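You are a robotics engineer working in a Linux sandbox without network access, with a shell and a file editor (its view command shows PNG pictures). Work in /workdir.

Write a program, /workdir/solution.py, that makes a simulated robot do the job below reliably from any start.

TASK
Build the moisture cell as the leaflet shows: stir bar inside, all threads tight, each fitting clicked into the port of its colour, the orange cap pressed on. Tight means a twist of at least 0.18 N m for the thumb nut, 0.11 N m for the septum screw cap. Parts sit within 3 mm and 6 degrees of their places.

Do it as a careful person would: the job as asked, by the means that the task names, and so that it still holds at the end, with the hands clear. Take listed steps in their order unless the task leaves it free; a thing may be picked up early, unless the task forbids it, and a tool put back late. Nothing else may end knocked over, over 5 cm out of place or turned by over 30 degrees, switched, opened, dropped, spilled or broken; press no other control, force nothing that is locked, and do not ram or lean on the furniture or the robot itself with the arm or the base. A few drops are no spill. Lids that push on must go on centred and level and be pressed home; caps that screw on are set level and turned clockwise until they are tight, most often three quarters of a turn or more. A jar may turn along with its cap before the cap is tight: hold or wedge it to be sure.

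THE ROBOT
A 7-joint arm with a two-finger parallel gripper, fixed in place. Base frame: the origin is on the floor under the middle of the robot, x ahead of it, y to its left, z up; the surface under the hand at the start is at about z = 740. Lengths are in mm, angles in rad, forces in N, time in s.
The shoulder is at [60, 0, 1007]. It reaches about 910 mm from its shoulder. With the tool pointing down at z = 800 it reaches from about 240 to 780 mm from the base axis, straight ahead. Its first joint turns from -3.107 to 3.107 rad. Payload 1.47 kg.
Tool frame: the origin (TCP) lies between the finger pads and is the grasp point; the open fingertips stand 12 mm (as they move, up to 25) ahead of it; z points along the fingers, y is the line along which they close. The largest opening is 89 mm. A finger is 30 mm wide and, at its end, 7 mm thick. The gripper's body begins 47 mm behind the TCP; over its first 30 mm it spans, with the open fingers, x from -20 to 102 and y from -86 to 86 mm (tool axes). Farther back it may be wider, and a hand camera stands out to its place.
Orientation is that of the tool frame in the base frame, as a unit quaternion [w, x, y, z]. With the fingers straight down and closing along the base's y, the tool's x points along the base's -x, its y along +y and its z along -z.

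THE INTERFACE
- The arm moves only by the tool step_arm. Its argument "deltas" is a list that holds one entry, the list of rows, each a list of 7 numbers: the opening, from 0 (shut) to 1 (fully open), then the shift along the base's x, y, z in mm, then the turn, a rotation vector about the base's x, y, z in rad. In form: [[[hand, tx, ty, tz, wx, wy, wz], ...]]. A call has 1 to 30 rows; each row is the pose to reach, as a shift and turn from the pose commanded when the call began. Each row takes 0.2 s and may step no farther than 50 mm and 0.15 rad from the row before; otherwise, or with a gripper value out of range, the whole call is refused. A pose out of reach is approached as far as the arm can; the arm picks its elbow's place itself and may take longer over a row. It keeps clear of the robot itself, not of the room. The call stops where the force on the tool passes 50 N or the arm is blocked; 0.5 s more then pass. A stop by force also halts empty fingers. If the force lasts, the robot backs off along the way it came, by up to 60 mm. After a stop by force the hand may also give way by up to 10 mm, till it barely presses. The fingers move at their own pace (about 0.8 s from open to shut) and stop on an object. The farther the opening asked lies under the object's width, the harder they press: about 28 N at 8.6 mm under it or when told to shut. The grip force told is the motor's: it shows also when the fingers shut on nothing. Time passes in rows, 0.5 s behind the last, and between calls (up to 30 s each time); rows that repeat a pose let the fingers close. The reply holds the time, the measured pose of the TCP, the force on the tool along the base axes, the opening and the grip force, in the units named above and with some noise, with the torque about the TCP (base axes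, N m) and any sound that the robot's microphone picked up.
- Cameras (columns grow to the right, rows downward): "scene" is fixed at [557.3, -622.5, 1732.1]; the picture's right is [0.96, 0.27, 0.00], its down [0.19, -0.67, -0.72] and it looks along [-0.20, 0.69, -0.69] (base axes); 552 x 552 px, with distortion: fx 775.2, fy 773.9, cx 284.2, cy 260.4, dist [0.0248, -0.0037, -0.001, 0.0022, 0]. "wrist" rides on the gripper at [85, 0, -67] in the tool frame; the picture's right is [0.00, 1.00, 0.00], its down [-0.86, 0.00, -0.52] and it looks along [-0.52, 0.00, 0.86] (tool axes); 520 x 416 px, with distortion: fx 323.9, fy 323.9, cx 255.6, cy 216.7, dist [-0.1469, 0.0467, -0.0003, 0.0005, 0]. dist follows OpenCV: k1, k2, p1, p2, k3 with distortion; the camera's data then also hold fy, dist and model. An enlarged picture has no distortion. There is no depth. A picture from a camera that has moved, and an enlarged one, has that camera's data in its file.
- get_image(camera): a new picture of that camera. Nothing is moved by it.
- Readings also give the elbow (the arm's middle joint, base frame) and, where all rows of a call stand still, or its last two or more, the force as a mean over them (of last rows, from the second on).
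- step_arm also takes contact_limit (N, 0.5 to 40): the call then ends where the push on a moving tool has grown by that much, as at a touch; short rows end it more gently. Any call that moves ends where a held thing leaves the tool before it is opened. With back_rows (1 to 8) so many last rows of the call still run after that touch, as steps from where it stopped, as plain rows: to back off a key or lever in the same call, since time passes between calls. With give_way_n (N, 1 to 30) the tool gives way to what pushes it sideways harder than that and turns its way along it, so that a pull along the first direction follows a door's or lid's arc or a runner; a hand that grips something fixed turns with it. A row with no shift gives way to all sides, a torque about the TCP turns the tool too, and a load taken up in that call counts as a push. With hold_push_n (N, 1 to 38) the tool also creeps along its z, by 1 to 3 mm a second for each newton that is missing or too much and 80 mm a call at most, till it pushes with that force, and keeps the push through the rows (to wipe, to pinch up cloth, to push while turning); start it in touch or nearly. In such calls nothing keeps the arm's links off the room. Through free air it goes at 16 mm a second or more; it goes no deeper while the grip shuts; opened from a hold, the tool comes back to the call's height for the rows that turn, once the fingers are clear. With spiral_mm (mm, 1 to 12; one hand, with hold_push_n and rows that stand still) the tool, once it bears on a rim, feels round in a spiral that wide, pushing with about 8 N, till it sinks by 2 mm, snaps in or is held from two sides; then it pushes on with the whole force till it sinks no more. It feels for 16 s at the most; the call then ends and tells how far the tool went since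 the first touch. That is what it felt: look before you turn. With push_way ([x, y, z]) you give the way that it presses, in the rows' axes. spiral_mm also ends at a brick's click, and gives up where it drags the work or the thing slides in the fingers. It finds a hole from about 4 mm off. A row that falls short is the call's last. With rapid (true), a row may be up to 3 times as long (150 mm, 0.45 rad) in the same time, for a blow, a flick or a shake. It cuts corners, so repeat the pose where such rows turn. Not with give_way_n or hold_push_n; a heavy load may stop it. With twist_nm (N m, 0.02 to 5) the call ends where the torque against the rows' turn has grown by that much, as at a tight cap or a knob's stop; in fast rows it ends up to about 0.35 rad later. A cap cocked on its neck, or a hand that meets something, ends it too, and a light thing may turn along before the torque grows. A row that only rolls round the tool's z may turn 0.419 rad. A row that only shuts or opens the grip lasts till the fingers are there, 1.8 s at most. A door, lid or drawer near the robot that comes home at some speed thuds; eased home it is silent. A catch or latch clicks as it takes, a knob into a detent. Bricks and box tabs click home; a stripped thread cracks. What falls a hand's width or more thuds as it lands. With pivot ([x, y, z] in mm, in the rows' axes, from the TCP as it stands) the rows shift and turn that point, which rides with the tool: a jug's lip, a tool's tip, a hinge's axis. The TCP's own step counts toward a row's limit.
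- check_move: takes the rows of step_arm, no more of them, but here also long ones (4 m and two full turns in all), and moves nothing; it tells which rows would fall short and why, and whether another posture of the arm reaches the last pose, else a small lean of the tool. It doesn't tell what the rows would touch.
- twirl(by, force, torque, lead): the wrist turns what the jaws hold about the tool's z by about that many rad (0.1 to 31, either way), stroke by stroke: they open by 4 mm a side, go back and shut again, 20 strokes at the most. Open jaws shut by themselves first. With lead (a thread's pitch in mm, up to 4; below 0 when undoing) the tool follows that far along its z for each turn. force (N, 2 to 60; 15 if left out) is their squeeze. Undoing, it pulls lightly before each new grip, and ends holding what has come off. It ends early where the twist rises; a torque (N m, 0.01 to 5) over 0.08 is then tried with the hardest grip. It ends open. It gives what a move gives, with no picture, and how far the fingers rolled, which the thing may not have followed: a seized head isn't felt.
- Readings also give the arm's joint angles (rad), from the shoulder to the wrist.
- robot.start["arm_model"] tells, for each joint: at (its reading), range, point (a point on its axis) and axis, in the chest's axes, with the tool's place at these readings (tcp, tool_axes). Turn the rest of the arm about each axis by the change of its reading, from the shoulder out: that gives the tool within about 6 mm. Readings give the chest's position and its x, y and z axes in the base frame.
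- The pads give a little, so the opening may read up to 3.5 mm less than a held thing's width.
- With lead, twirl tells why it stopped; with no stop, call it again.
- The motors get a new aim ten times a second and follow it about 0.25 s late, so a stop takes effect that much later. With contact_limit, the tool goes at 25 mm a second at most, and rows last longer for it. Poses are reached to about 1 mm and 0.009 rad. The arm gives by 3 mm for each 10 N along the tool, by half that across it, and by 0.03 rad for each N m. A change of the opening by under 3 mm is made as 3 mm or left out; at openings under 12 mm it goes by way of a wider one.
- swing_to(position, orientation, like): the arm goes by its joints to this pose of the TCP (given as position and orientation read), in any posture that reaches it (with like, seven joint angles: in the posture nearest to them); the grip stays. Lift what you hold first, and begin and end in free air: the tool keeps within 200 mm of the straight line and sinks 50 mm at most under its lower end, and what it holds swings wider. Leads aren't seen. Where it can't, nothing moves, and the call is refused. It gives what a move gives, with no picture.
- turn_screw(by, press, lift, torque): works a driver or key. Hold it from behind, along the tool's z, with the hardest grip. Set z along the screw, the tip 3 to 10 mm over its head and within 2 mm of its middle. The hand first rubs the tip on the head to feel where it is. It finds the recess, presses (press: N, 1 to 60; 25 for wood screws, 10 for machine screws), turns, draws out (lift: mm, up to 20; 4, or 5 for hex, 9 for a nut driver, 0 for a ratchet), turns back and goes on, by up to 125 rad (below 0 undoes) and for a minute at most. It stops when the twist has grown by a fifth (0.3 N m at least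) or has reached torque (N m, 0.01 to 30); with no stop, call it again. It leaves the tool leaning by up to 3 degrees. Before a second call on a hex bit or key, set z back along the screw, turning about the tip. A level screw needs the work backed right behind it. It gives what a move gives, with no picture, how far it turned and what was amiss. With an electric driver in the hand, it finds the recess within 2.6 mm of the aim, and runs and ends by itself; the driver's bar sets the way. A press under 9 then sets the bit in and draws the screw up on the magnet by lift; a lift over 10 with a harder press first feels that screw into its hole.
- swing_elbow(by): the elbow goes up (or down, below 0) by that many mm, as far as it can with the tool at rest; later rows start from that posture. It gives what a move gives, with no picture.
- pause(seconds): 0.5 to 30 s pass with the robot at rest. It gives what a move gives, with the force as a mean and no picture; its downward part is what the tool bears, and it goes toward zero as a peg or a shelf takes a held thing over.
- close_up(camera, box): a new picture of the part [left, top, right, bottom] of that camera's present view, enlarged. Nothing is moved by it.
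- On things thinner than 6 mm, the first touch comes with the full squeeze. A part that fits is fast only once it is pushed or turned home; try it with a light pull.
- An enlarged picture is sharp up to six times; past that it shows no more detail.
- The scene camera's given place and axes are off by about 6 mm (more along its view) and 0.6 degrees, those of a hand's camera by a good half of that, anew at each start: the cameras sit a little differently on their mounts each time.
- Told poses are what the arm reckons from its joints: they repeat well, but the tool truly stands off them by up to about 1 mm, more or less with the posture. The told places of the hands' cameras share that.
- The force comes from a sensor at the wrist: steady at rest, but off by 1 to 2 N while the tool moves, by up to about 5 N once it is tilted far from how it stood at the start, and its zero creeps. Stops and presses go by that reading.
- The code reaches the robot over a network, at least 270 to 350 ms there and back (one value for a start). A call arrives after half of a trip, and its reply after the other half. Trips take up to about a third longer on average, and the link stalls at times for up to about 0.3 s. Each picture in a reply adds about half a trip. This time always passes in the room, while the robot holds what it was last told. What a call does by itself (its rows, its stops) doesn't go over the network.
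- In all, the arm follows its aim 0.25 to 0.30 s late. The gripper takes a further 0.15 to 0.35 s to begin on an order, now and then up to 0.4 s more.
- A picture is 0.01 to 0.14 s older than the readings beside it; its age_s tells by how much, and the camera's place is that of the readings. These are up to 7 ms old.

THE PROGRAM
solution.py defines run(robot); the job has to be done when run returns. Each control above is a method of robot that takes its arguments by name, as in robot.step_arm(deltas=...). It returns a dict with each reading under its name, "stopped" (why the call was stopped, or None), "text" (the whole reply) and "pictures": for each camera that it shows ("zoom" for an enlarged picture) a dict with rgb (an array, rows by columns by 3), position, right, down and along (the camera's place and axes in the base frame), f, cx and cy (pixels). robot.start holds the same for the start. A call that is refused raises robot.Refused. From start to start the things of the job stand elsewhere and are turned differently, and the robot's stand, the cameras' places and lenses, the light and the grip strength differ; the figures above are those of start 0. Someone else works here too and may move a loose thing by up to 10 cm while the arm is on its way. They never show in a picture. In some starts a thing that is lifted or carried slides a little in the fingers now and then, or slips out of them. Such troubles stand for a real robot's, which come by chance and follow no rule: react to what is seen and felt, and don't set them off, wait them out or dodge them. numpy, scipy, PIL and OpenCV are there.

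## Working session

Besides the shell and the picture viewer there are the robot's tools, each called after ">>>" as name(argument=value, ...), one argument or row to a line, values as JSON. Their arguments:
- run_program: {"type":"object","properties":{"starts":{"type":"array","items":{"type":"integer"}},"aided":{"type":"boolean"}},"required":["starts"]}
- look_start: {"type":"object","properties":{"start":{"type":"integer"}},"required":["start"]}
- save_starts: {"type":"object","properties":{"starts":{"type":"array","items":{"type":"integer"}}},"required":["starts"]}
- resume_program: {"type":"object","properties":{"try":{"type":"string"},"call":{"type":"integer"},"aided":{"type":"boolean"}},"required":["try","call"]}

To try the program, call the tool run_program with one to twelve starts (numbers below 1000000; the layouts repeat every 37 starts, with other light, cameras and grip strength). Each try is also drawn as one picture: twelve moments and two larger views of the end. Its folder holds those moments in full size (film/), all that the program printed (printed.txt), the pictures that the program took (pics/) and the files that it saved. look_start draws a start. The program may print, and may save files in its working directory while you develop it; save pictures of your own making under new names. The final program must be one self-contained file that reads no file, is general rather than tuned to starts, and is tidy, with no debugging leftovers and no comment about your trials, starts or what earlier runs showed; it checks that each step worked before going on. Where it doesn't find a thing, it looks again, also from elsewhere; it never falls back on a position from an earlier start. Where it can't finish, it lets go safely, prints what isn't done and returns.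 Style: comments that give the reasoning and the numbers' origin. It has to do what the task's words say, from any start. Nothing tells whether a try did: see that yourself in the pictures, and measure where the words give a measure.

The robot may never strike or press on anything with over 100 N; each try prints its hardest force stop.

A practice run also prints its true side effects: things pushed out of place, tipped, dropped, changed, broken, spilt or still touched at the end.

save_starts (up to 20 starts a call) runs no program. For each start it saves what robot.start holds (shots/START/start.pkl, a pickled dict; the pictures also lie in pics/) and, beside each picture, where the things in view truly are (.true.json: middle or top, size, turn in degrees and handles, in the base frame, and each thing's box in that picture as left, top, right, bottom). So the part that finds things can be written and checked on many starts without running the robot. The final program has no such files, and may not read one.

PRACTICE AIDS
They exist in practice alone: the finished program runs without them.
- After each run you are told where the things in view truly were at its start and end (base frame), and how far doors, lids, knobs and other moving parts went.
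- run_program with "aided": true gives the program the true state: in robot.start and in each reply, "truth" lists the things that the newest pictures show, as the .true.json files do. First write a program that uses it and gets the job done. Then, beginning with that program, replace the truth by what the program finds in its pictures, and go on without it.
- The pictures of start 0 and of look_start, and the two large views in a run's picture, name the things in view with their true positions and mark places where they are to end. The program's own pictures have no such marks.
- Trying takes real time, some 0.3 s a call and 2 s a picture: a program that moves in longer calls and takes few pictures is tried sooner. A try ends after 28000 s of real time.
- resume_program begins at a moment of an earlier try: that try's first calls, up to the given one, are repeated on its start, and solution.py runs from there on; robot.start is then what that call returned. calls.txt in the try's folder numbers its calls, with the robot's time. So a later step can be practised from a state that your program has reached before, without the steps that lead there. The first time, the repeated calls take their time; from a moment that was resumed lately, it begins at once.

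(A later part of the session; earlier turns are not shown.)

```bash
cd /workdir; cat src/90_build*
```

```text
# ---------------------------------------------------------------- the leaflet's steps

class Step:
    """A part, its seat in the frame of the thing that takes it, and how far it travels inside that thing.

    rim: the height over its seat at which the close fit begins, if that is less than the entry.
    thread: pitch in mm and the twist to ask for in N m. snaps: it clicks home under a push."""

    def __init__(self, thing, host, seat, entry, rim=None, thread=None, snaps=False):
        self.thing, self.host, self.seat, self.entry, self.rim = thing, host, seat, entry, rim or entry
        self.thread, self.snaps = thread, snaps
        self.inserted = False  # the part stands at or over its seat, with the hand off it
        self.fast = False  # it has been heard to click, or felt to be tight
        self.pressed_again = False
        self.secures = None  # the step before, if its part lies loose till this one is done

    @property
    def goal(self):
        return self.host.pose * self.seat


def leaflet_steps(bench):
    base, part = bench.base, bench.part
    glass, lid, tube = part(GLASS), part(LID), part(TUBE)
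    nuts = [thing for thing in bench.parts if thing.kind is NUT]

    def plug(kind, colour):
        length = kind.grip[1]
        return Step(part(kind), lid, Pose(PORTS[colour] + UP * (PORT_TOP - length)), length, PLUG_LENGTH, snaps=True)

    # The twists are 1.4 times those that count as tight, to allow for the sensor and the pads' give.
    return [Step(glass, base, Pose(UP * (BASE_TOP - BASE_SINK)), 10.5),
            # The fingers reach no deeper into the glass than to 26 mm over its foot.
            Step(part(BAR), glass, Pose([-BAR.middle[2], 0, 26], turn(EY * math.pi / 2)), 50),
            Step(part(RING), glass, Pose(UP * (GLASS.height - 9)), 9),
            Step(lid, base, Pose(UP * (STUD_SHOULDER - BASE_SINK)), 19.5),
            *(Step(nut, base, Pose(stud + UP * (STUD_SHOULDER + LID_TOP - BASE_SINK)), 9.5, thread=(1.0, 0.25))
              for nut, stud in zip(nuts, STUDS)),
            Step(part(SEPTUM), lid, Pose(UP * (NECK_TOP - 8)), 8),
            Step(part(SCREW_CAP), lid, Pose(UP * (NECK_TOP - 9)), 18, 9.5, (2.0, 0.16)),
            plug(TUBE, 'orange'),
            Step(part(SIEVE), tube, Pose(UP * 20), 45.5),
            Step(part(CAP), tube, Pose(UP * 57), 20, 9, snaps=True),
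            plug(DOSER, 'blue'), plug(ELECTRODE, 'black'), plug(STOPPER, 'yellow'), plug(DRAIN, 'green')]


class Build:
    """Goes through the steps, checks each, and mends what goes wrong."""

    def __init__(self, robot):
        self.arm = Arm(robot)
        self.bench = Bench(self.arm.linkage.shoulder)
        self.pilot = Pilot(self.arm, self.bench)
        self.eyes = Eyes(self.pilot)
        self.hands = Hands(self.eyes)
        self.to_do = leaflet_steps(self.bench)
        for before, step in itertools.pairwise(self.to_do):
            step.secures = None if before.thread or before.snaps else before
        self.seen = set()  # the steps whose parts were seen in place since anything last went amiss

    def build(self):
        self.persist(self.eyes.get_bearings, 3)
        while self.to_do:
            step = self.to_do[0]
            if step.thing.kind in (GLASS, LID):
                self.clear_site()
            self.persist(lambda: self.carry_out(step), 7)
            self.to_do.pop(0)
            note('DONE', step.thing.kind.name)

    def persist(self, action, attempts):
        """Tries an action till it goes through, each time with an empty hand."""
        for left in reversed(range(attempts)):
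            try:
                self.empty_hand()
                return action()
            except (Trouble, ValueError) as trouble:  # a fit to a useless picture may break down in a ValueError
                if not left:
                    raise
                print(f'Trying again: {trouble}.')
                self.seen.clear()
                note('TROUBLE', trouble)

    def empty_hand(self):
        """Puts a part that is still held back where it came from, or notes where it was lost."""
        hands, thing = self.hands, self.pilot.carried
        if thing:
            self.arm.grip(self.arm.opening)
            if hands.holding:
                hands.set_down(hands.origin)
            else:
                pose, self.pilot.carried = hands.load, None
                self.eyes.lost[thing] = pose(thing.kind.middle)

    def clear_site(self):
        """Moves away the parts that the hand could no longer get at when their turn comes."""
        bench, poses, hemmed_in = self.bench, {step.thing: step.thing.pose for step in self.to_do}, []
        for step in self.to_do:
            thing = step.thing
            if (thing.pose and step is not self.to_do[0] and thing.kind.rests[0] != 'racked' and thing.kind.radius < 20
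                    and BASE.hull.distance(bench.base.pose.local(thing.middle)) < 110
                    and not any(ways_out(self.pilot, thing, rest) for rest in parking_rests(thing))):
                hemmed_in.append(thing)
            thing.pose = step.goal
        for thing, pose in poses.items():
            thing.pose = pose
        for thing in hemmed_in:
            # What can't be moved now is tried again in its turn.
            with contextlib.suppress(Trouble):
                self.persist(lambda: self.park(thing), 2)

    def park(self, thing, step=None, make_room=True):
        """Moves a part to the open bench; if it can't be got at, its nearest neighbour goes first."""
        note('park', thing.kind.name)
        self.seen.clear()
        for _ in range(6):
            self.eyes.make_sure_of(thing)
            if move := self.best_parking(thing, step):
                if self.hands.take(thing, move.hold, move.taking):
                    self.hands.set_down(move.placing)
                    thing.pose = self.bench.dropped(thing.kind, thing.pose)
                    return
            elif push := shoving(self.pilot, self.eyes.finder, thing):
                note('drag', push[0].p, push[0].axis, push[2])
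                self.hands.shove(thing, *push)
            elif make_room and (neighbours := self.neighbours(thing)):
                self.park(neighbours[0], make_room=False)
            else:
                break
        raise Trouble(f'the fingers can not get at the {thing.kind.name}')

    def best_parking(self, thing, step):
        """A move to the open bench; with a step given, one after which the part is easy to take for that step."""
        costs = {}
        for move in itertools.islice(parkings(self.pilot, self.eyes.finder, thing), 12 if step else 1):
            onward = step and self.way_in(step, self.bench.dropped(thing.kind, move.placing.pose))
            costs[move] = onward.hold.cost + onward.taking.cost + onward.placing.cost if onward else math.inf
            if onward and onward.taking.cost < 0.8:
                break
        return min(costs, key=costs.get, default=None)

    def neighbours(self, thing):
        """The parts still to be built in that lie within 80 mm of one, the nearest first."""
        points = thing.pose(husk(thing.kind))
        gaps = {step.thing: step.thing.kind.hull.distance(step.thing.pose.local(points)).min() for step in self.to_do
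                if step.thing is not thing and step.thing.pose and not step.inserted}
        return sorted((other for other in gaps if gaps[other] < 80), key=gaps.get)

    def way_in(self, step, pose, last_resort=False):
        """The best move that takes a step's part from a pose straight to its place, or None."""
        # The fingers go inside the glass, with the bar and with the ring.
        hosts = (step.host,) if step.host.kind is GLASS else ()
        end = destination(self.pilot, step.thing, step.goal, hosts, last_resort)
        return best_move(holds_for(step.thing.kind, pose, step.goal), source(self.pilot, step.thing, pose), end,
                         16 if last_resort else 12)

    def fetch(self, step):
        """Takes a part in a hold with which it can be built in, by way of the open bench if need be.
        Gives the approach to its place."""
        thing, parked = step.thing, False
        for _ in range(5):
            self.eyes.make_sure_of(thing)
            if step.secures and step.secures not in self.seen and norm((thing.pose.p - step.goal.p)[:2]) > 30:
                self.carry_out(step.secures)
            move = self.way_in(step, thing.pose) or (self.way_in(step, thing.pose, True) if parked else None)
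            note('plan', thing.kind.name, move and (move[0].cost, move[1].cost, move[2].cost, move[0].tool.axis, move[0].tool(UP * tips_ahead(move[0].width))))
            if move is None:
                self.park(thing, step)
                parked = True
            elif self.hands.take(thing, move.hold, move.taking):
                return move.placing
        raise Trouble(f'the {thing.kind.name} could not be taken')

    def carry_out(self, step):
        thing = step.thing
        if step.secures and not step.secures.inserted:
            self.carry_out(step.secures)
        # A part that slipped out over its place may have fallen into it.
        if thing in self.eyes.lost and norm((self.eyes.lost[thing] - step.goal(thing.kind.middle))[:2]) < 30:
            self.look_at(step)
        if not step.inserted:
            self.insert(step)
        if step.thread and not step.fast:
            self.tighten(step)
        if step.snaps and not step.fast:
            self.arm.clicked = False
            self.hands.press(thing, step.goal)
            step.fast = self.arm.clicked
        height = self.look_at(step)
        if height is None:
            raise Trouble(f'the {thing.kind.name} is not at its place')
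        if height > 2.5 or (step.snaps and not step.fast):
            # A push fit is pressed once more before it is taken out and put in afresh.
            step.inserted, step.fast = step.snaps and not step.pressed_again, False
            step.pressed_again = step.inserted
            raise Trouble(f'the {thing.kind.name} is not home and stands {height:.0f} mm over its seat')
        self.seen.add(step)

    def look_at(self, step):
        """Looks for a part at its place and records what is seen; gives its height over its seat, or None."""
        thing, goal, eyes = step.thing, step.goal, self.eyes
        thing.pose, heights = goal, []
        if thing.kind is BAR:
            thing.pose = eyes.bar_in_glass(step.host)
            heights = [0.0] if thing.pose else []
        else:
            # Bad news is believed only when further looks bear it out.
            for _ in eyes.stations_round(thing, goal):
                if pose := eyes.on_cell(thing, goal, step.host):
                    heights.append(pose.p[2] - goal.p[2])
                    if heights[-1] < 2:
                        break
            if heights and min(heights) > 2.5:
                thing.pose = goal.shifted(UP * min(heights))
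        step.inserted = bool(heights)
        if heights:
            eyes.lost.pop(thing, None)
        else:
            thing.pose, step.fast = None, False
            eyes.lost.setdefault(thing, goal(thing.kind.middle))
        return min(heights, default=None)

    def insert(self, step):
        """Brings a part to its place and takes it as far home as the hold allows."""
        hands, kind = self.hands, step.thing.kind
        placing = self.fetch(step)
        self.arm.clicked = step.fast = False
        for _ in range(3):
            goal = hands.carry(placing, step.entry + 15, step.host)
            if self.lower(step, goal):
                break
        else:
            self.pilot.blocked.append(placing.pose * hands.hold.tool)
            raise Trouble(f'the {kind.name} does not go in')
        if step.thread:
            self.start_thread(step, goal)
        else:
            step.fast = step.snaps and self.arm.clicked
            step.inserted = True
            hands.let_go(placing.opening, step.goal)

    def lower(self, step, goal):
        """Lowers the carried part into its place; tells whether it went in. If not, it is lifted out again."""
        arm, hands = self.arm, self.hands
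        if not hands.aim(goal, step.entry + 3):
            return False
        if step.thing.kind is BAR:
            return hands.feel_down(hands.left(goal)) < 15
        if step.entry > step.rim + 20 and hands.feel_down(step.entry - step.rim) < 3:
            # A thin tail goes in first, with room to spare; it is the plug that needs the aim.
            hands.aim(goal, step.rim + 3, UP * (step.entry - step.rim))
        # Threads and the ramps of clicks begin well over the seat, but past the rim.
        past_rim = step.rim - 1.3
        enough = past_rim if step.thread else past_rim - 2 if step.snaps else 2.0
        for second_try in (False, True):
            if second_try:
                hands.feel_round()
                note('spiral', hands.left(goal), arm.wrench, arm.clicked)
            hands.feel_down(hands.left(goal) + 2, stride=2.5 if step.rim < 30 else 3.5)
            left = hands.left(goal)
            note('touch', left, arm.wrench)
            if left < past_rim and not step.thread and (step.snaps or left > 1):
                # The pads' friction bears 26 N; if the tool sinks past the seat, the part slides in them.
                hands.push(26 if step.snaps else 8, goal.p, arm.pose.p[2] - left + (-2.5 if step.snaps else 1))
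            if hands.left(goal) < enough:
                return True
        # A part that sticks is in after all; pulling harder would lift what it sticks in.
        left = hands.left(goal)
        return left < step.entry and bool(arm.shift(UP * (step.entry + 3 - left), stride=5, contact_limit=6))

    def start_thread(self, step, goal):
        """Gives a nut or cap its first turn with the grip that brought it, so that it can't tip on its thread."""
        left, (pitch, torque) = self.hands.left(goal), step.thread
        step.thing.pose, self.pilot.carried, step.inserted = goal, None, True
        rolled, _ = self.hands.twirl(2 * math.pi, pitch, torque)
        self.run_down(step, goal, left - rolled * pitch / (2 * math.pi))

    def run_down(self, step, goal, left):
        """Turns a threaded part that stands between the open fingers, `left` mm over its seat, till it is tight."""
        arm, kind, (pitch, torque) = self.arm, step.thing.kind, step.thread
        for _ in range(5):
            # The part may have slid in the fingers on its way, so each round begins with the pads well down on it.
            tips = kind.grip[1] + 1.5 + max(left, 0)
            arm.settle(Pose(goal(UP * (tips + tips_ahead(kind.grip[0]))), arm.pose.R), within=0.6)
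            rolled, step.fast = self.hands.twirl(20, pitch, torque)
            left -= rolled * pitch / (2 * math.pi)
            note('twirled', left, step.fast)
            if step.fast:
                break
        self.hands.rise()
        if not step.fast:
            raise Trouble(f'the {kind.name} did not get tight')

    def tighten(self, step):
        """Comes back to a threaded part that stands on its thread."""
        kind, goal = step.thing.kind, step.goal
        left = self.look_at(step)
        if left is None:
            raise Trouble(f'the {kind.name} is not at its place')
        hold = holds_for(kind, goal, goal)[0]
        coming = destination(self.pilot, step.thing, goal).approach(hold)
        if coming.pose is None:
            raise Trouble(f'there is no room to turn the {kind.name}')
        self.pilot.set_jaws(coming.opening)
        above = (coming.pose * hold.tool).shifted(UP * (max(left, 0) + 25))
        self.pilot.travel(above, coming.posture)
        if self.hands.feel_down(25) > 2.5:
            raise Trouble(f'the fingers met something on their way to the {kind.name}')
        self.run_down(step, goal, left)

    def withdraw(self):
        """Leaves the hand empty, open and well above the bench."""
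        for _ in range(2):
            with contextlib.suppress(Trouble):
                self.empty_hand()
        with contextlib.suppress(Trouble):
            self.arm.shift(UP * self.pilot.headroom(self.arm.pose, 39))
            if not self.pilot.carried:
                self.pilot.set_jaws(FULL_OPEN)


def run(robot):
    build = Build(robot)
    try:
        build.build()
        print('The moisture cell is built.')
    except Exception as trouble:  # whatever it was, the hand has to end empty and clear
        print(f'Stopped: {trouble}. Not done: ' + ', '.join(step.thing.kind.name for step in build.to_do) + '.')
    build.withdraw()
```

```bash
cd /workdir; cat src/85_hands* src/70_grasps*
```

```text
# ---------------------------------------------------------------- handling

class Hands:
    """Takes parts up, brings them to their places, and presses and screws them home."""

    def __init__(self, eyes):
        self.eyes, self.pilot, self.arm, self.bench = eyes, eyes.pilot, eyes.arm, eyes.bench
        self.hold, self.origin = None, None  # how the carried part is held, and the approach that took it
        self.plain = False  # whether the carried part showed plainly in the fingers when it was taken
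        self.doubted = set()  # the parts that were once let go again because they looked wrong in the fingers

    @property
    def load(self):
        """The pose of the carried part."""
        return self.arm.pose * self.pilot.seat

    @property
    def holding(self):
        """The pads give by up to 3.5 mm; empty fingers go on to the opening asked, 8 mm or more under the width."""
        return self.arm.width > self.hold.width - 4.5

    def check_hold(self):
        if not self.holding:
            raise Trouble(f'the {self.pilot.carried.kind.name} slipped out of the fingers')

    def feel_down(self, distance, limit=4.0, stride=5.0):
        """Sinks till it has gone so far or the push has grown by the limit; gives how much was left to go."""
        end = self.arm.pose.p[2] - distance
        self.arm.shift(-UP * distance, stride=stride, contact_limit=limit)
        return self.arm.pose.p[2] - end

    def push(self, force, point, home):
        """Pushes down through a point, harder and harder, till it clicks, the tool has sunk to the height
        `home` or the force is reached; then takes the load off. Side forces would jam a plug, so each step
        also undoes those that it feels."""
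        arm = self.arm
        for _ in range(16):
            if arm.clicked or arm.pose.p[2] < home or arm.wrench[2] > force - 1.5:
                break
            arm.bear(min(max(arm.wrench[2], 0) + 6, force), point)
        note('pushed', arm.pose.p[2] - home, arm.wrench, arm.clicked)
        arm.bear(0, point)

    def feel_round(self):
        """Finds an opening on whose rim the carried part has caught."""
        self.arm.rows(np.zeros((2, 6)), hold_push_n=8, spiral_mm=3, push_way=[0, 0, -1])
        self.arm.bear(0, self.load.p)

    def take(self, thing, hold, taking):
        """Grasps a part after a close look at it. If it has moved, records that and tells so with False."""
        arm, pilot = self.arm, self.pilot
        thing.pose = taking.pose
        pilot.set_jaws(taking.opening)
        tool, points = thing.pose * hold.tool, thing.pose(husk(thing.kind))
        above = tool.shifted(UP * pilot.headroom(tool, 10))
        lookouts = [above.shifted(-tool.axis * back) for back in (30, 15, 0)]
        postures, awkward = arm.linkage.inverse(lookouts, taking.posture)
        k = next((k for k in (0, 1) if awkward[k] < np.inf and pilot.gap(lookouts[k], postures[k]) > 8), 2)
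        hidden_from_lookout = self.eyes.covered(lookouts[k], points, (thing,)) > 0.4
        if hidden_from_lookout:
            next(self.eyes.stations(points, 215, (thing,), 0.1), None)
        else:
            pilot.travel(lookouts[k], taking.posture)
        pose = self.eyes.inspect(thing)
        if pose is None:
            self.eyes.find_again(thing)
            return False
        moved = np.linalg.norm(pose(husk(thing.kind)) - points, axis=1).max()
        thing.pose, tool, site = pose, pose * hold.tool, source(pilot, thing, pose, taking.tight)
        if moved > 4 or (moved > 1.2 and np.isinf(site.tightness([tool], taking.opening)[0])):
            return False
        if hidden_from_lookout:
            pilot.travel(lookouts[k], taking.posture)
        self.origin = Approach(pose, taking.posture, taking.opening)
        self.close_on(thing, hold, tool, above.p[2] - tool.p[2])
        # The part can have been moved since the close look, and yet have come between the fingers.
        _, share = self.eyes.in_hand(self.eyes.close_up(self.load(husk(thing.kind)), 12, ()))
        self.plain = share > 0.45 and thing.kind is not BAR
        if share < 0.35 and thing not in self.doubted:
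            self.doubted.add(thing)
            self.let_go(taking.opening, pose)
            return False
        return True

    def close_on(self, thing, hold, tool, height):
        """Comes down from a height to a tool pose, and shuts the fingers on the part there."""
        arm, tip = self.arm, UP * tips_ahead(hold.width)
        arm.move(tool.shifted(UP * height))
        arm.settle(tool.shifted(UP * height), tip, 0.7)
        left = self.feel_down(arm.pose.p[2] - tool.p[2])
        if left > 2.5:
            raise self.missed(thing, tool, 'met something on their way to')
        arm.settle(tool.shifted(UP * max(left, 0)), tip, 0.7)
        arm.grip(max(hold.width - 10, 0) if hold.width > 22 else 0)
        if not -4.5 < arm.width - hold.width < 2:
            arm.grip(self.origin.opening)
            raise self.missed(thing, tool, 'did not close on')
        # Shutting has drawn the part into the middle between the pads.
        seat = arm.pose.inverse() * thing.pose
        anchor = hold.tool(tip)
        self.pilot.carried, self.pilot.seat, self.hold = thing, seat.shifted(-EY * seat(anchor)[1]), hold
        thing.pose = None

    def missed(self, thing, tool, how):
        """The trouble of a grasp that failed. The part may lie otherwise than recorded, so it is studied afresh."""
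        self.pilot.blocked.append(tool)
        self.eyes.lost[thing] = thing.middle
        return Trouble(f'the fingers {how} the {thing.kind.name}')

    def carry(self, placing, height, host=None):
        """Carries the part to a height over the pose that an approach gives, and looks how it sits in the
        fingers. Gives that pose as the same picture has it, so that the camera's errors cancel."""
        pilot, kind = self.pilot, self.pilot.carried.kind
        tool = (placing.pose * pilot.seat.inverse()).shifted(UP * height)
        pilot.travel(tool, placing.posture)
        self.check_hold()
        view = self.eyes.close_up(np.vstack([self.load(husk(kind)), placing.pose(husk(kind))]), 15, (host,))
        seat, share = self.eyes.in_hand(view)
        if share > 0.45:
            # A swing of under 0.025 rad is within the fit's scatter.
            swung = norm(rotvec_of(seat.R @ pilot.seat.R.T)) > 0.025 or kind is LID
            pilot.seat = seat if swung else pilot.seat.shifted(seat(kind.middle) - pilot.seat(kind.middle))
        elif share < 0.3 and self.plain and pilot.carried not in self.doubted:
            self.doubted.add(pilot.carried)
            self.lay_aside()
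            raise Trouble(f'the {kind.name} has swung round in the fingers')
        if host is None or kind is LID:  # the lid hides the studs
            return placing.pose
        view.screens.append((kind.solids, self.load))
        return placing.pose.shifted(self.eyes.sight(host, view))

    def aim(self, goal, height, point=(0, 0, 0)):
        """Brings a point of the carried part exactly over its goal; tells whether nothing was in the way."""
        tool = goal.shifted(UP * height) * self.pilot.seat.inverse()
        if self.arm.move(tool, 5, contact_limit=7):
            return False
        self.arm.settle(tool, self.pilot.seat(point), 0.3)
        self.arm.tare()
        return True

    def left(self, goal):
        """How far the carried part still stands over its goal."""
        self.check_hold()
        return self.load.p[2] - goal.p[2]

    def let_go(self, opening, pose):
        """Opens the fingers on a part that then rests in a pose, and rises clear of it."""
        arm, pilot, thing = self.arm, self.pilot, self.pilot.carried
        arm.grip(opening)
        for left in reversed(range(3)):
            pilot.carried, thing.pose = None, pose
            arm.shift(UP * 12, stride=2.5)  # rubber rides up with a pad at a quick start
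            self.rise()
            if thing.kind is not RING or not self.clinging(thing):
                return
            if left:
                self.peel_off(pose)
        arm.grip(0)
        raise Trouble(f'the {thing.kind.name} clings to a finger')

    def clinging(self, thing):
        """Whether a part that was let go has come up with one of the pads; then it counts as carried again."""
        pilot, seat, aside = self.pilot, self.pilot.seat, (self.arm.width - self.hold.width) / 2
        view = self.eyes.close_up(self.load(husk(thing.kind)), 15, (thing,))
        for side in (1, -1, 0):
            pilot.carried, pilot.seat = thing, seat.shifted(EY * side * aside)
            pilot.seat, share = self.eyes.in_hand(view)
            if share > 0.5:
                thing.pose = None
                return True
        pilot.carried = None
        return False

    def peel_off(self, pose):
        """Lays a clinging part down in a pose and leans the hand, which draws the pad's corners off it in turn."""
        arm = self.arm
        self.aim(upright(pose.p, self.load.yaw), 12)
        self.feel_down(12, stride=2.5)
        # The pad's lower corner, 14 mm from its middle, stays at its height.
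        leaning = [arm.pose.turned(turn(arm.pose.R[:, 1] * lean), arm.pose(UP * tips_ahead(arm.width))).shifted(UP * 5)
                   for lean in (0.4, -0.4)]
        self.pilot.carried = None
        arm.move(max(leaning, key=lambda tool: self.pilot.gap(tool.shifted(UP * 10))), 1.5, contact_limit=4)

    def rise(self):
        self.pilot.rise(max(30, self.pilot.headroom(self.arm.pose, 24)))

    def set_down(self, placing):
        """Sets the carried part on the bench, or back into the stand that it came from."""
        points = placing.pose(husk(self.pilot.carried.kind))
        entry = next((lift for lift in range(0, 80, 4) if self.bench.room(points + UP * lift, 0) > 0), 0)
        self.carry(placing, entry + 25)
        self.aim(placing.pose, entry + 6)
        self.feel_down(entry + 9, stride=2.5)
        self.let_go(placing.opening, placing.pose)

    def lay_aside(self):
        """Lowers a part that hangs in the fingers in some unknown way till it touches the open bench, and lets go."""
        arm, thing = self.arm, self.pilot.carried
        reach, tips = 2 * thing.kind.size, tips_ahead(self.hold.width)
        if self.pilot.go_to_any([tool_down(spot + UP * (tips + reach), arm.pose.yaw + spin)
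                                 for spot in free_spots(self.pilot, self.eyes.finder, thing) for spin in SPINS[::6]]):
            self.feel_down(arm.pose.p[2] - tips - self.bench.level - 2, stride=2.5)
            self.eyes.lost[thing] = arm.pose.p
            arm.grip(self.origin.opening)
            self.pilot.carried = None
            arm.shift(UP * (reach + 30), stride=10)

    def shove(self, thing, tool, posture, shift):
        """Slides a part over the bench with the shut fingers, which come down behind it at a tool pose."""
        arm = self.arm
        self.pilot.set_jaws(0)
        above = tool.shifted(UP * self.pilot.headroom(tool, 10))
        self.pilot.travel(above, posture)
        arm.settle(above, UP * tips_ahead(0), 0.7)
        self.pilot.blocked.append(tool)  # should the part stay where it is, the next try is another one
        if self.feel_down(arm.pose.p[2] - tool.p[2]) < 2.5:
            start = arm.pose.p
            arm.shift(shift + unit(shift) * 4, stride=5, contact_limit=6)
            arm.shift(-unit(shift) * 3)
            self.eyes.lost[thing], thing.pose = thing.middle + arm.pose.p - start, None
        self.rise()

    def press(self, thing, pose):
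        """Presses a part home from above with the shut fingertips: harder than the pads' friction would allow."""
        arm, kind = self.arm, thing.kind
        site = Site(self.pilot, kind, pose, (thing,), (0,))
        tips = UP * (kind.height + tips_ahead(0))
        holds = [Hold(tool_down(tips + EX * aside, 0), 0, 0) for aside in (0, 4, -4, 7, -7)]
        hold, coming = next(((hold, coming) for hold in holds if (coming := site.approach(hold)).pose), (None, None))
        if hold is None:
            raise Trouble(f'there is no room to press on the {kind.name}')
        self.pilot.set_jaws(0)
        above = (coming.pose * hold.tool).shifted(UP * 16)
        self.pilot.travel(above, coming.posture)
        arm.settle(above, UP * tips_ahead(0), 0.7)
        arm.tare()
        self.feel_down(19, stride=2.5)
        # The stiffest push fits take 45 N, and the robot stops itself at 50.
        self.push(45, pose(UP * kind.height), above.p[2] - 19)
        self.rise()

    def twirl(self, angle, lead, torque):
        """Turns a threaded part clockwise; gives how far, and whether the twist rose to the torque."""
        reply = self.arm.call('twirl', by=angle, force=15, torque=torque, lead=lead)
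        self.arm.opening = self.arm.width + 0.3
        return abs(reply['fingers rolled']), 'torque asked' in (reply['stopped'] or '')


# ---------------------------------------------------------------- choosing a grasp

SPINS = np.arange(24) * math.pi / 12
RISES = (1.2, 4.2, 5.4)  # heights for the fingertips: over the bench, over a stand's foot, over the base's bolts
RING_WALL = 40.7  # a flat pad bridges 3 mm of the ring's inside, so the jaws' middle lies on this radius


def leans(pose):
    """Whether a part lies or slants, rather than standing on one of its ends."""
    return abs(pose.axis[2]) < 0.94


def spun(kind, pose):
    """Poses that can't be told from this one; a leaning part's have their y level, for the jaws to close along."""
    if kind.period:
        return [pose]
    if not leans(pose):
        return [pose * upright((0, 0, 0), spin) for spin in SPINS]
    level = unit(np.cross(UP, pose.axis))
    poses = [Pose(pose.p, np.column_stack([np.cross(y, pose.axis), y, pose.axis])) for y in (level, -level)]
    return poses + [p * Pose(2 * kind.middle, turn(EY * math.pi)) for p in poses if kind in (BAR, SIEVE)]


class Hold:
    """A way to take a part: the tool's pose in the part's frame, and the width between the pads."""

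    def __init__(self, tool, width, cost):
        self.tool, self.width, self.cost = tool, width, cost

    @property
    def coaxial(self):
        return self.tool.axis[2] < -0.999 and norm(self.tool.p[:2]) < 0.5


def pinches(kind, grip, start, end, depth=0.0):
    """Holds across a part's axis that suit the poses at both ends of a move, the best first.

    Each is given by the tool's tilt against that axis and by the place of the fingertips' middle.
    At the end these may reach farther down than usual by `depth`."""
    width, low, high = grip
    stretch = np.outer(np.arange(low + 0.5, high), UP)
    tips = np.array([(side, 0, h) for side in range(-15, 16) for h in np.arange(low - 12, high + 12)], float)
    holds = []
    for tilt in np.arange(-16, 16) * math.pi / 16:
        R = tool_down((0, 0, 0), 0, tilt).R
        fits, cost = np.ones(len(tips), bool), 0.0
        for pose, steepest, extra in ((start, 1.2, 0), (end, 1.6, depth)):
< truncated lines 299-306 >
...ad = np.moveaxis((stretch - tips[fits, None]) @ R, -1, 0)
        # The pads' flat is 26 wide and 36 long. A hold is the surer, the longer their line of touch is and the
        # farther it keeps from the fingertips.
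        touch = (np.abs(across) < 13) & (ahead < 0) & (ahead > -36)
        length = np.maximum(touch.sum(1), 0.1)
        cost = (cost + 14 / length + 0.07 * np.abs((across * touch).sum(1) / length) + 0.01 * (ahead < -25).sum(1)
                + 0.25 * np.maximum(5 + (ahead * touch).sum(1) / length, 0))
        taken = set()
        for tip, price in sorted(zip(tips[fits][length >= 4], cost[length >= 4]), key=lambda pair: pair[1]):
            cell = round(tip[0] / 5), (tip[2] - low) // 5
            if cell not in taken:
                taken.add(cell)
                holds.append(Hold(Pose(tip - R[:, 2] * tips_ahead(width), R), width, price))
    if kind is RING:
        holds = [Hold(hold.tool.shifted(EY * y), width, hold.cost) for hold in holds for y in (RING_WALL, -RING_WALL)
                 if abs(hold.tool(UP * tips_ahead(width))[0]) < 9]
    if kind is GLASS:  # it is large enough to meet the gripper's body
        points = hand_points(width + 4, True)[0]
        holds = [hold for hold in holds if kind.solids[0].distance(hold.tool(points)).min() > 1]
    if kind is LID:
        holds = [Hold(upright((0, 0, 0), spin) * hold.tool, width, hold.cost) for hold in holds for spin in SPINS]
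    return sorted(holds, key=lambda hold: hold.cost)


def end_holds(kind):
    """Holds on the two ends of a part that lies where the fingers don't fit beside it.

    The jaws may close askew, as long as the line between the two touches stays in the pads' friction cone."""
    points, holds = husk(kind), []
    for askew in (0, 0.2, -0.2, 0.35, -0.35):
        frame = turn(EX * askew)
        along = points @ frame[:, 2]
        first, last = (points[np.abs(along - end) < 0.3].mean(0) * [0, 1, 1] for end in (along.min(), along.max()))
        width, middle = np.ptp(along), (first + last) / 2
        if width > FULL_OPEN - 10 or angle_between(last - first, frame[:, 2]) > 0.3:
            continue
        for way, lean, side, rise in itertools.product((1, -1), (0, 0.25, -0.25), (0, 5, -5, 10, -10), RISES):
            R = frame @ np.column_stack([way * EY, way * UP, EX]) @ turn(EY * lean)
            tip = middle + frame @ [kind.radius - rise - 14 * abs(math.sin(lean)), side, 0]
            depth = (tip - middle) @ R[:, 2]
            if depth > 2.5:
                cost = 2 + 0.08 * abs(side) + 8 / depth + 2 * abs(askew)
                holds.append(Hold(Pose(tip - R[:, 2] * tips_ahead(width), R), width, cost))
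    return holds


class Approach:
    """The hand at one end of a move: the part's pose as it is spun for that, the posture, the opening, and
    whether it was planned with the smaller margins."""

    def __init__(self, pose=None, posture=None, opening=0.0, cost=math.inf, tight=False):
        self.pose, self.posture, self.opening, self.cost, self.tight = pose, posture, opening, cost, tight


Move = collections.namedtuple('Move', 'hold taking placing')  # a hold, and its approaches at both ends


class Site:
    """One end of a move: a part's pose, the things that the hand may come near there, and the gaps
    beside each pad that are tried, the widest first."""

    def __init__(self, pilot, kind, pose, skip, spares, tight=False):
        self.pilot, self.pose, self.poses, self.skip, self.spares = pilot, pose, spun(kind, pose), skip, spares
        self.tight = tight  # whether the hand makes do with smaller margins
        self.reached = {}

    def postures(self, hold):
        """Postures and their awkwardness for each spin; holds with one tilt differ too little to matter."""
        key = hold.tool.R.round(2).tobytes(), round(hold.tool.p[1] / 30)
        if key not in self.reached:
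            self.reached[key] = self.pilot.linkage.inverse([pose * hold.tool for pose in self.poses])
        return self.reached[key]

    def over_bench(self, tools, opening):
        """At which of some tool poses the whole hand stays over the bench."""
        points, need = hand_points(round(opening), self.tight)
        return np.array([np.min(tool(points)[:, 2] - need) for tool in tools]) > self.pilot.bench.level - 0.5

    def tightness(self, tools, opening, margins=True):
        """The price of coming straight down to each tool pose: infinite where the hand would touch."""
        bench, (points, need) = self.pilot.bench, hand_points(round(opening), self.tight)
        points, need = np.array([tool(points) for tool in tools]), need * margins
        gap = np.where(self.over_bench(tools, opening), 5.0, -1.0)
        for other in self.pilot.blocked:
            gap[[norm(tool.p - other.p) < 7 and np.abs(tool.R - other.R).max() < 0.15 for tool in tools]] = -1
        for lift in (0, 4, 20, 45):
            free = gap > 0
            if free.any():
                found = bench.gaps(points[free] + UP * lift, need, self.skip, 5).min(1)
                # What lies just under the fingertips does no harm, so only a touch counts at the very end.
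                gap[free] = np.minimum(gap[free], found if lift else np.where(found > 0, 5, -1))
        return np.where(gap > 0, 0.12 * (5 - gap) ** 2, np.inf)

    def approach(self, hold, budget=12.0):
        """The cheapest approach with a hold; its cost is infinite if none is within the budget."""
        tools, (postures, awkward) = [pose * hold.tool for pose in self.poses], self.postures(hold)
        best = Approach()
        for spare in self.spares:
            opening, costs = min(hold.width + 2 * spare, FULL_OPEN), awkward + 0.2 * (self.spares[0] - spare)
            worth = np.flatnonzero(costs < min(budget, best.cost - 0.1))
            if len(worth):
                costs[worth] += self.tightness([tools[k] for k in worth], opening)
            for k in sorted(worth[costs[worth] < min(budget, best.cost)], key=costs.__getitem__):
                (posture,), (exact,) = self.pilot.linkage.inverse([tools[k]], postures[k])
                # The fingers need their room when shut on the part, too: a neighbour may stand between them.
                if (exact < awkward[k] + 1.5 and self.pilot.limb_gap(posture) > 0
                        and self.tightness([tools[k]], hold.width, margins=False)[0] < np.inf):
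                    best = Approach(self.poses[k], posture, opening, costs[k], self.tight)
                    break
        return best


def source(pilot, thing, pose=None, tight=False):
    return Site(pilot, thing.kind, pose or thing.pose, (thing,), (7, 5, 3.5), tight)


def destination(pilot, thing, goal, hosts=(), tight=False):
    return Site(pilot, thing.kind, goal, (thing, *hosts), (5, 3.2), tight)


def best_move(holds, start, end, budget):
    """The cheapest move between two sites with one of some holds, or None."""
    best = None
    for hold in holds:
        if hold.cost > budget:
            break
        if hold.cost + start.postures(hold)[1].min() + end.postures(hold)[1].min() < budget:
            placing = end.approach(hold, budget - hold.cost)
            cost = hold.cost + placing.cost
            taking = start.approach(hold, budget - cost) if cost < budget else Approach()
            if taking.pose:
                # Only a clear gain is worth more search.
                best, budget = Move(hold, taking, placing), cost + taking.cost - 0.25
    return best


def holds_for(kind, pose, goal):
    """The holds with which a part may be built in: threads are turned about the tool's axis, and the soft ring
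    keeps its shape only between upright pads."""
    holds = pinches(kind, kind.grip, pose, goal)
    if kind in (NUT, SCREW_CAP):
        return [hold for hold in holds if hold.coaxial]
    return [hold for hold in holds if kind is not RING or hold.tool.axis[2] < -0.999]


def free_spots(pilot, finder, thing):
    """Points on the bench in easy reach that have much room round them, the best first."""
    bench, shoulder = pilot.bench, pilot.linkage.shoulder * [1, 1, 0]
    points = np.array([shoulder + heading(a) * r + UP * (bench.level + 10)
                       for r in range(380, 661, 20) for a in np.arange(0, 2 * math.pi, 20 / r)])
    points = points[[finder.inside(point) > thing.kind.radius + 50 for point in points]]
    room = bench.gaps(points, 0, (thing,), 130)
    merit = room - 0.05 * np.linalg.norm(points - thing.middle, axis=1) - 0.1 * np.abs(
        np.linalg.norm((points - shoulder)[:, :2], axis=1) - 500)
    spots = []
    for k in np.argsort(-merit):
        if room[k] > norm(thing.kind.hull.half[:2]) + 25 and all(norm(points[k] - spot) > 110 for spot in spots):
            spots.append(points[k])
    return spots[:4]


def ways_out(pilot, thing, rest, tight=False, fall=0.0):
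    """Holds, each with its approach, by which a part can be lifted and let go `fall` mm over such a rest on the
    bench; the best first."""
    kind, start = thing.kind, source(pilot, thing, tight=tight)
    end = destination(pilot, thing, pilot.bench.resting(kind, rest, (0, 0), 0).shifted(UP * fall))
    grip = GLASS_FOOT if kind is GLASS and thing.pose.axis[2] < -0.7 else kind.grip
    holds = pinches(kind, grip, thing.pose, end.pose, fall + grip[1] * (rest == 'upright'))
    if rest == 'lying' and abs(thing.pose.axis[2]) < 0.5:
        holds += end_holds(kind)
    ways, budget = [], 14.0
    for hold in sorted(holds, key=lambda hold: hold.cost):
        if hold.cost < budget and end.over_bench([pose * hold.tool for pose in end.poses[:4]], hold.width + 6).any():
            if (taking := start.approach(hold, budget - hold.cost)).pose:
                ways.append((hold, taking))
                budget = min(budget, hold.cost + taking.cost + 1.5)
    return sorted(ways, key=lambda way: way[0].cost + way[1].cost)


def parking_rests(thing):
    """How a part may be put down. One that is upside down has to be laid on its side first."""
    kind, up = thing.kind, thing.pose.axis[2]
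    if kind in (RING, LID):
        return ('upright',)
    stands = kind.rests[0] == 'upright' and up > (-0.7 if kind in (GLASS, NUT, SCREW_CAP) else 0.7)
    return ('upright', 'lying') if stands else ('lying',)


def parkings(pilot, finder, thing):
    """Moves that bring a part to the open bench, the best first."""
    for rest, fall, tight in itertools.product(parking_rests(thing), (0, 6, 12), (False, True)):
        # Fingers that turn a squat part over can't set it quite down, so they let it go a little over the bench.
        if fall and abs(angle_between(thing.pose.axis, UP) - TILTS[rest]) < 0.7:
            continue
        ways, found = ways_out(pilot, thing, rest, tight, fall)[:8], False
        for spot in free_spots(pilot, finder, thing) if ways else ():
            # A lying part is easiest to stand up when its lower end points away from the robot.
            inward = bearing(pilot.linkage.shoulder - spot)
            for yaw in inward + np.array([0, 0.7, -0.7, 1.4, -1.4]) if rest == 'lying' else [thing.pose.yaw]:
                end = destination(pilot, thing, pilot.bench.resting(thing.kind, rest, spot, yaw).shifted(UP * fall))
                for hold, taking in ways:
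                    if (placing := end.approach(hold, 2.5)).pose:
                        yield Move(hold, taking, placing)
                        found = True
                        break
        if found:
            return


def slides(pilot, finder, thing):
    """Shifts by which a part can be slid over the bench without meeting anything, into the most room first."""
    bench, points, ranked = pilot.bench, thing.pose(husk(thing.kind)), []
    touching = min(bench.room(points, 0, (thing,)), 0) - 0.7
    # A lying part has to be pushed nearly along its axis, or it would roll away.
    ways = [(bearing(thing.pose.axis) + end + askew, abs(askew)) for end in (0, math.pi)
            for askew in np.linspace(-0.6, 0.6, 13)] if leans(thing.pose) else [(spin, 0) for spin in SPINS]
    ways += [(bench.base.pose.yaw + spin, 0.7) for spin in SPINS[::6]]
    for (yaw, askew), distance in itertools.product(ways, (30, 50, 70, 100)):
        shift = heading(yaw) * distance
        path = np.array([points + shift * share for share in np.linspace(0, 1, distance // 4)])
        if bench.room(path, 0, (thing,)) > touching and finder.inside(thing.middle + shift) > 40:
            gaps = bench.gaps(path[-1], 0, (thing,), 30)
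            ranked.append((0.1 * distance + 10 * askew - gaps.mean() - gaps.min() / 2, shift))
    return [shift for _, shift in sorted(ranked, key=lambda pair: pair[0])]


def pushers(pilot, thing, way):
    """Poses of the shut fingers from which a finger's back meets a part low down when they move along a way."""
    points, across, hand = thing.pose(husk(thing.kind)), np.cross(UP, way), hand_points(0)[0]
    # A finger's back slopes by 0.4 rad. Unless it is rolled upright, it meets a standing part at the top and tips it.
    for roll, lean, facing in itertools.product((0, 0.45) if leans(thing.pose) else (0.45, 0), (0, 0.2, -0.2), (1, -1)):
        R = turn(-across * roll) @ tool_down((0, 0, 0), bearing(way) + facing * math.pi / 2, lean).R
        nose = way + UP * (roll - 0.4)
        rear = points[points @ nose < np.min(points @ nose) + 2].mean(0)
        for side, rise in itertools.product((0, 5, -5, 9, -9, 12, -12), RISES):
            tip = rear + across * side
            tip[2] = pilot.bench.level + rise + 14 * abs(math.sin(lean)) + 7 * math.sin(roll)
            if (rear - tip) @ R[:, 2] > -1:
                continue
            for back in range(12, 60, 4):
                tool = Pose(tip - way * back - R[:, 2] * tips_ahead(0), R)
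                own = thing.pose.local(np.vstack([tool(hand) + UP * lift for lift in (0, 20, 45)]))
                if min(solid.distance(own).min() for solid in thing.kind.solids) > 3:
                    yield tool
                    break


def shoving(pilot, finder, thing):
    """For a part that no grasp can reach: the tool pose of the shut fingers just behind it, its posture, and the
    shift that pushes the part into the open; or None."""
    site, hopeless = source(pilot, thing, tight=True), set()
    for shift in slides(pilot, finder, thing):
        way = round(bearing(shift), 2)
        if way in hopeless:
            continue
        hopeless.add(way)
        for tool in pushers(pilot, thing, unit(shift)):
            if site.tightness([tool], 0)[0] < np.inf:
                hopeless.discard(way)
                tools = [tool.shifted(shift * share) for share in np.linspace(0, 1, 6)]
                if site.tightness(tools, 0).max() < np.inf:
                    postures, awkward = pilot.linkage.inverse(tools)
                    if awkward.max() < 5 and all(pilot.limb_gap(posture) > 0 for posture in postures):
                        return tool, postures[0], shift
    return None
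```

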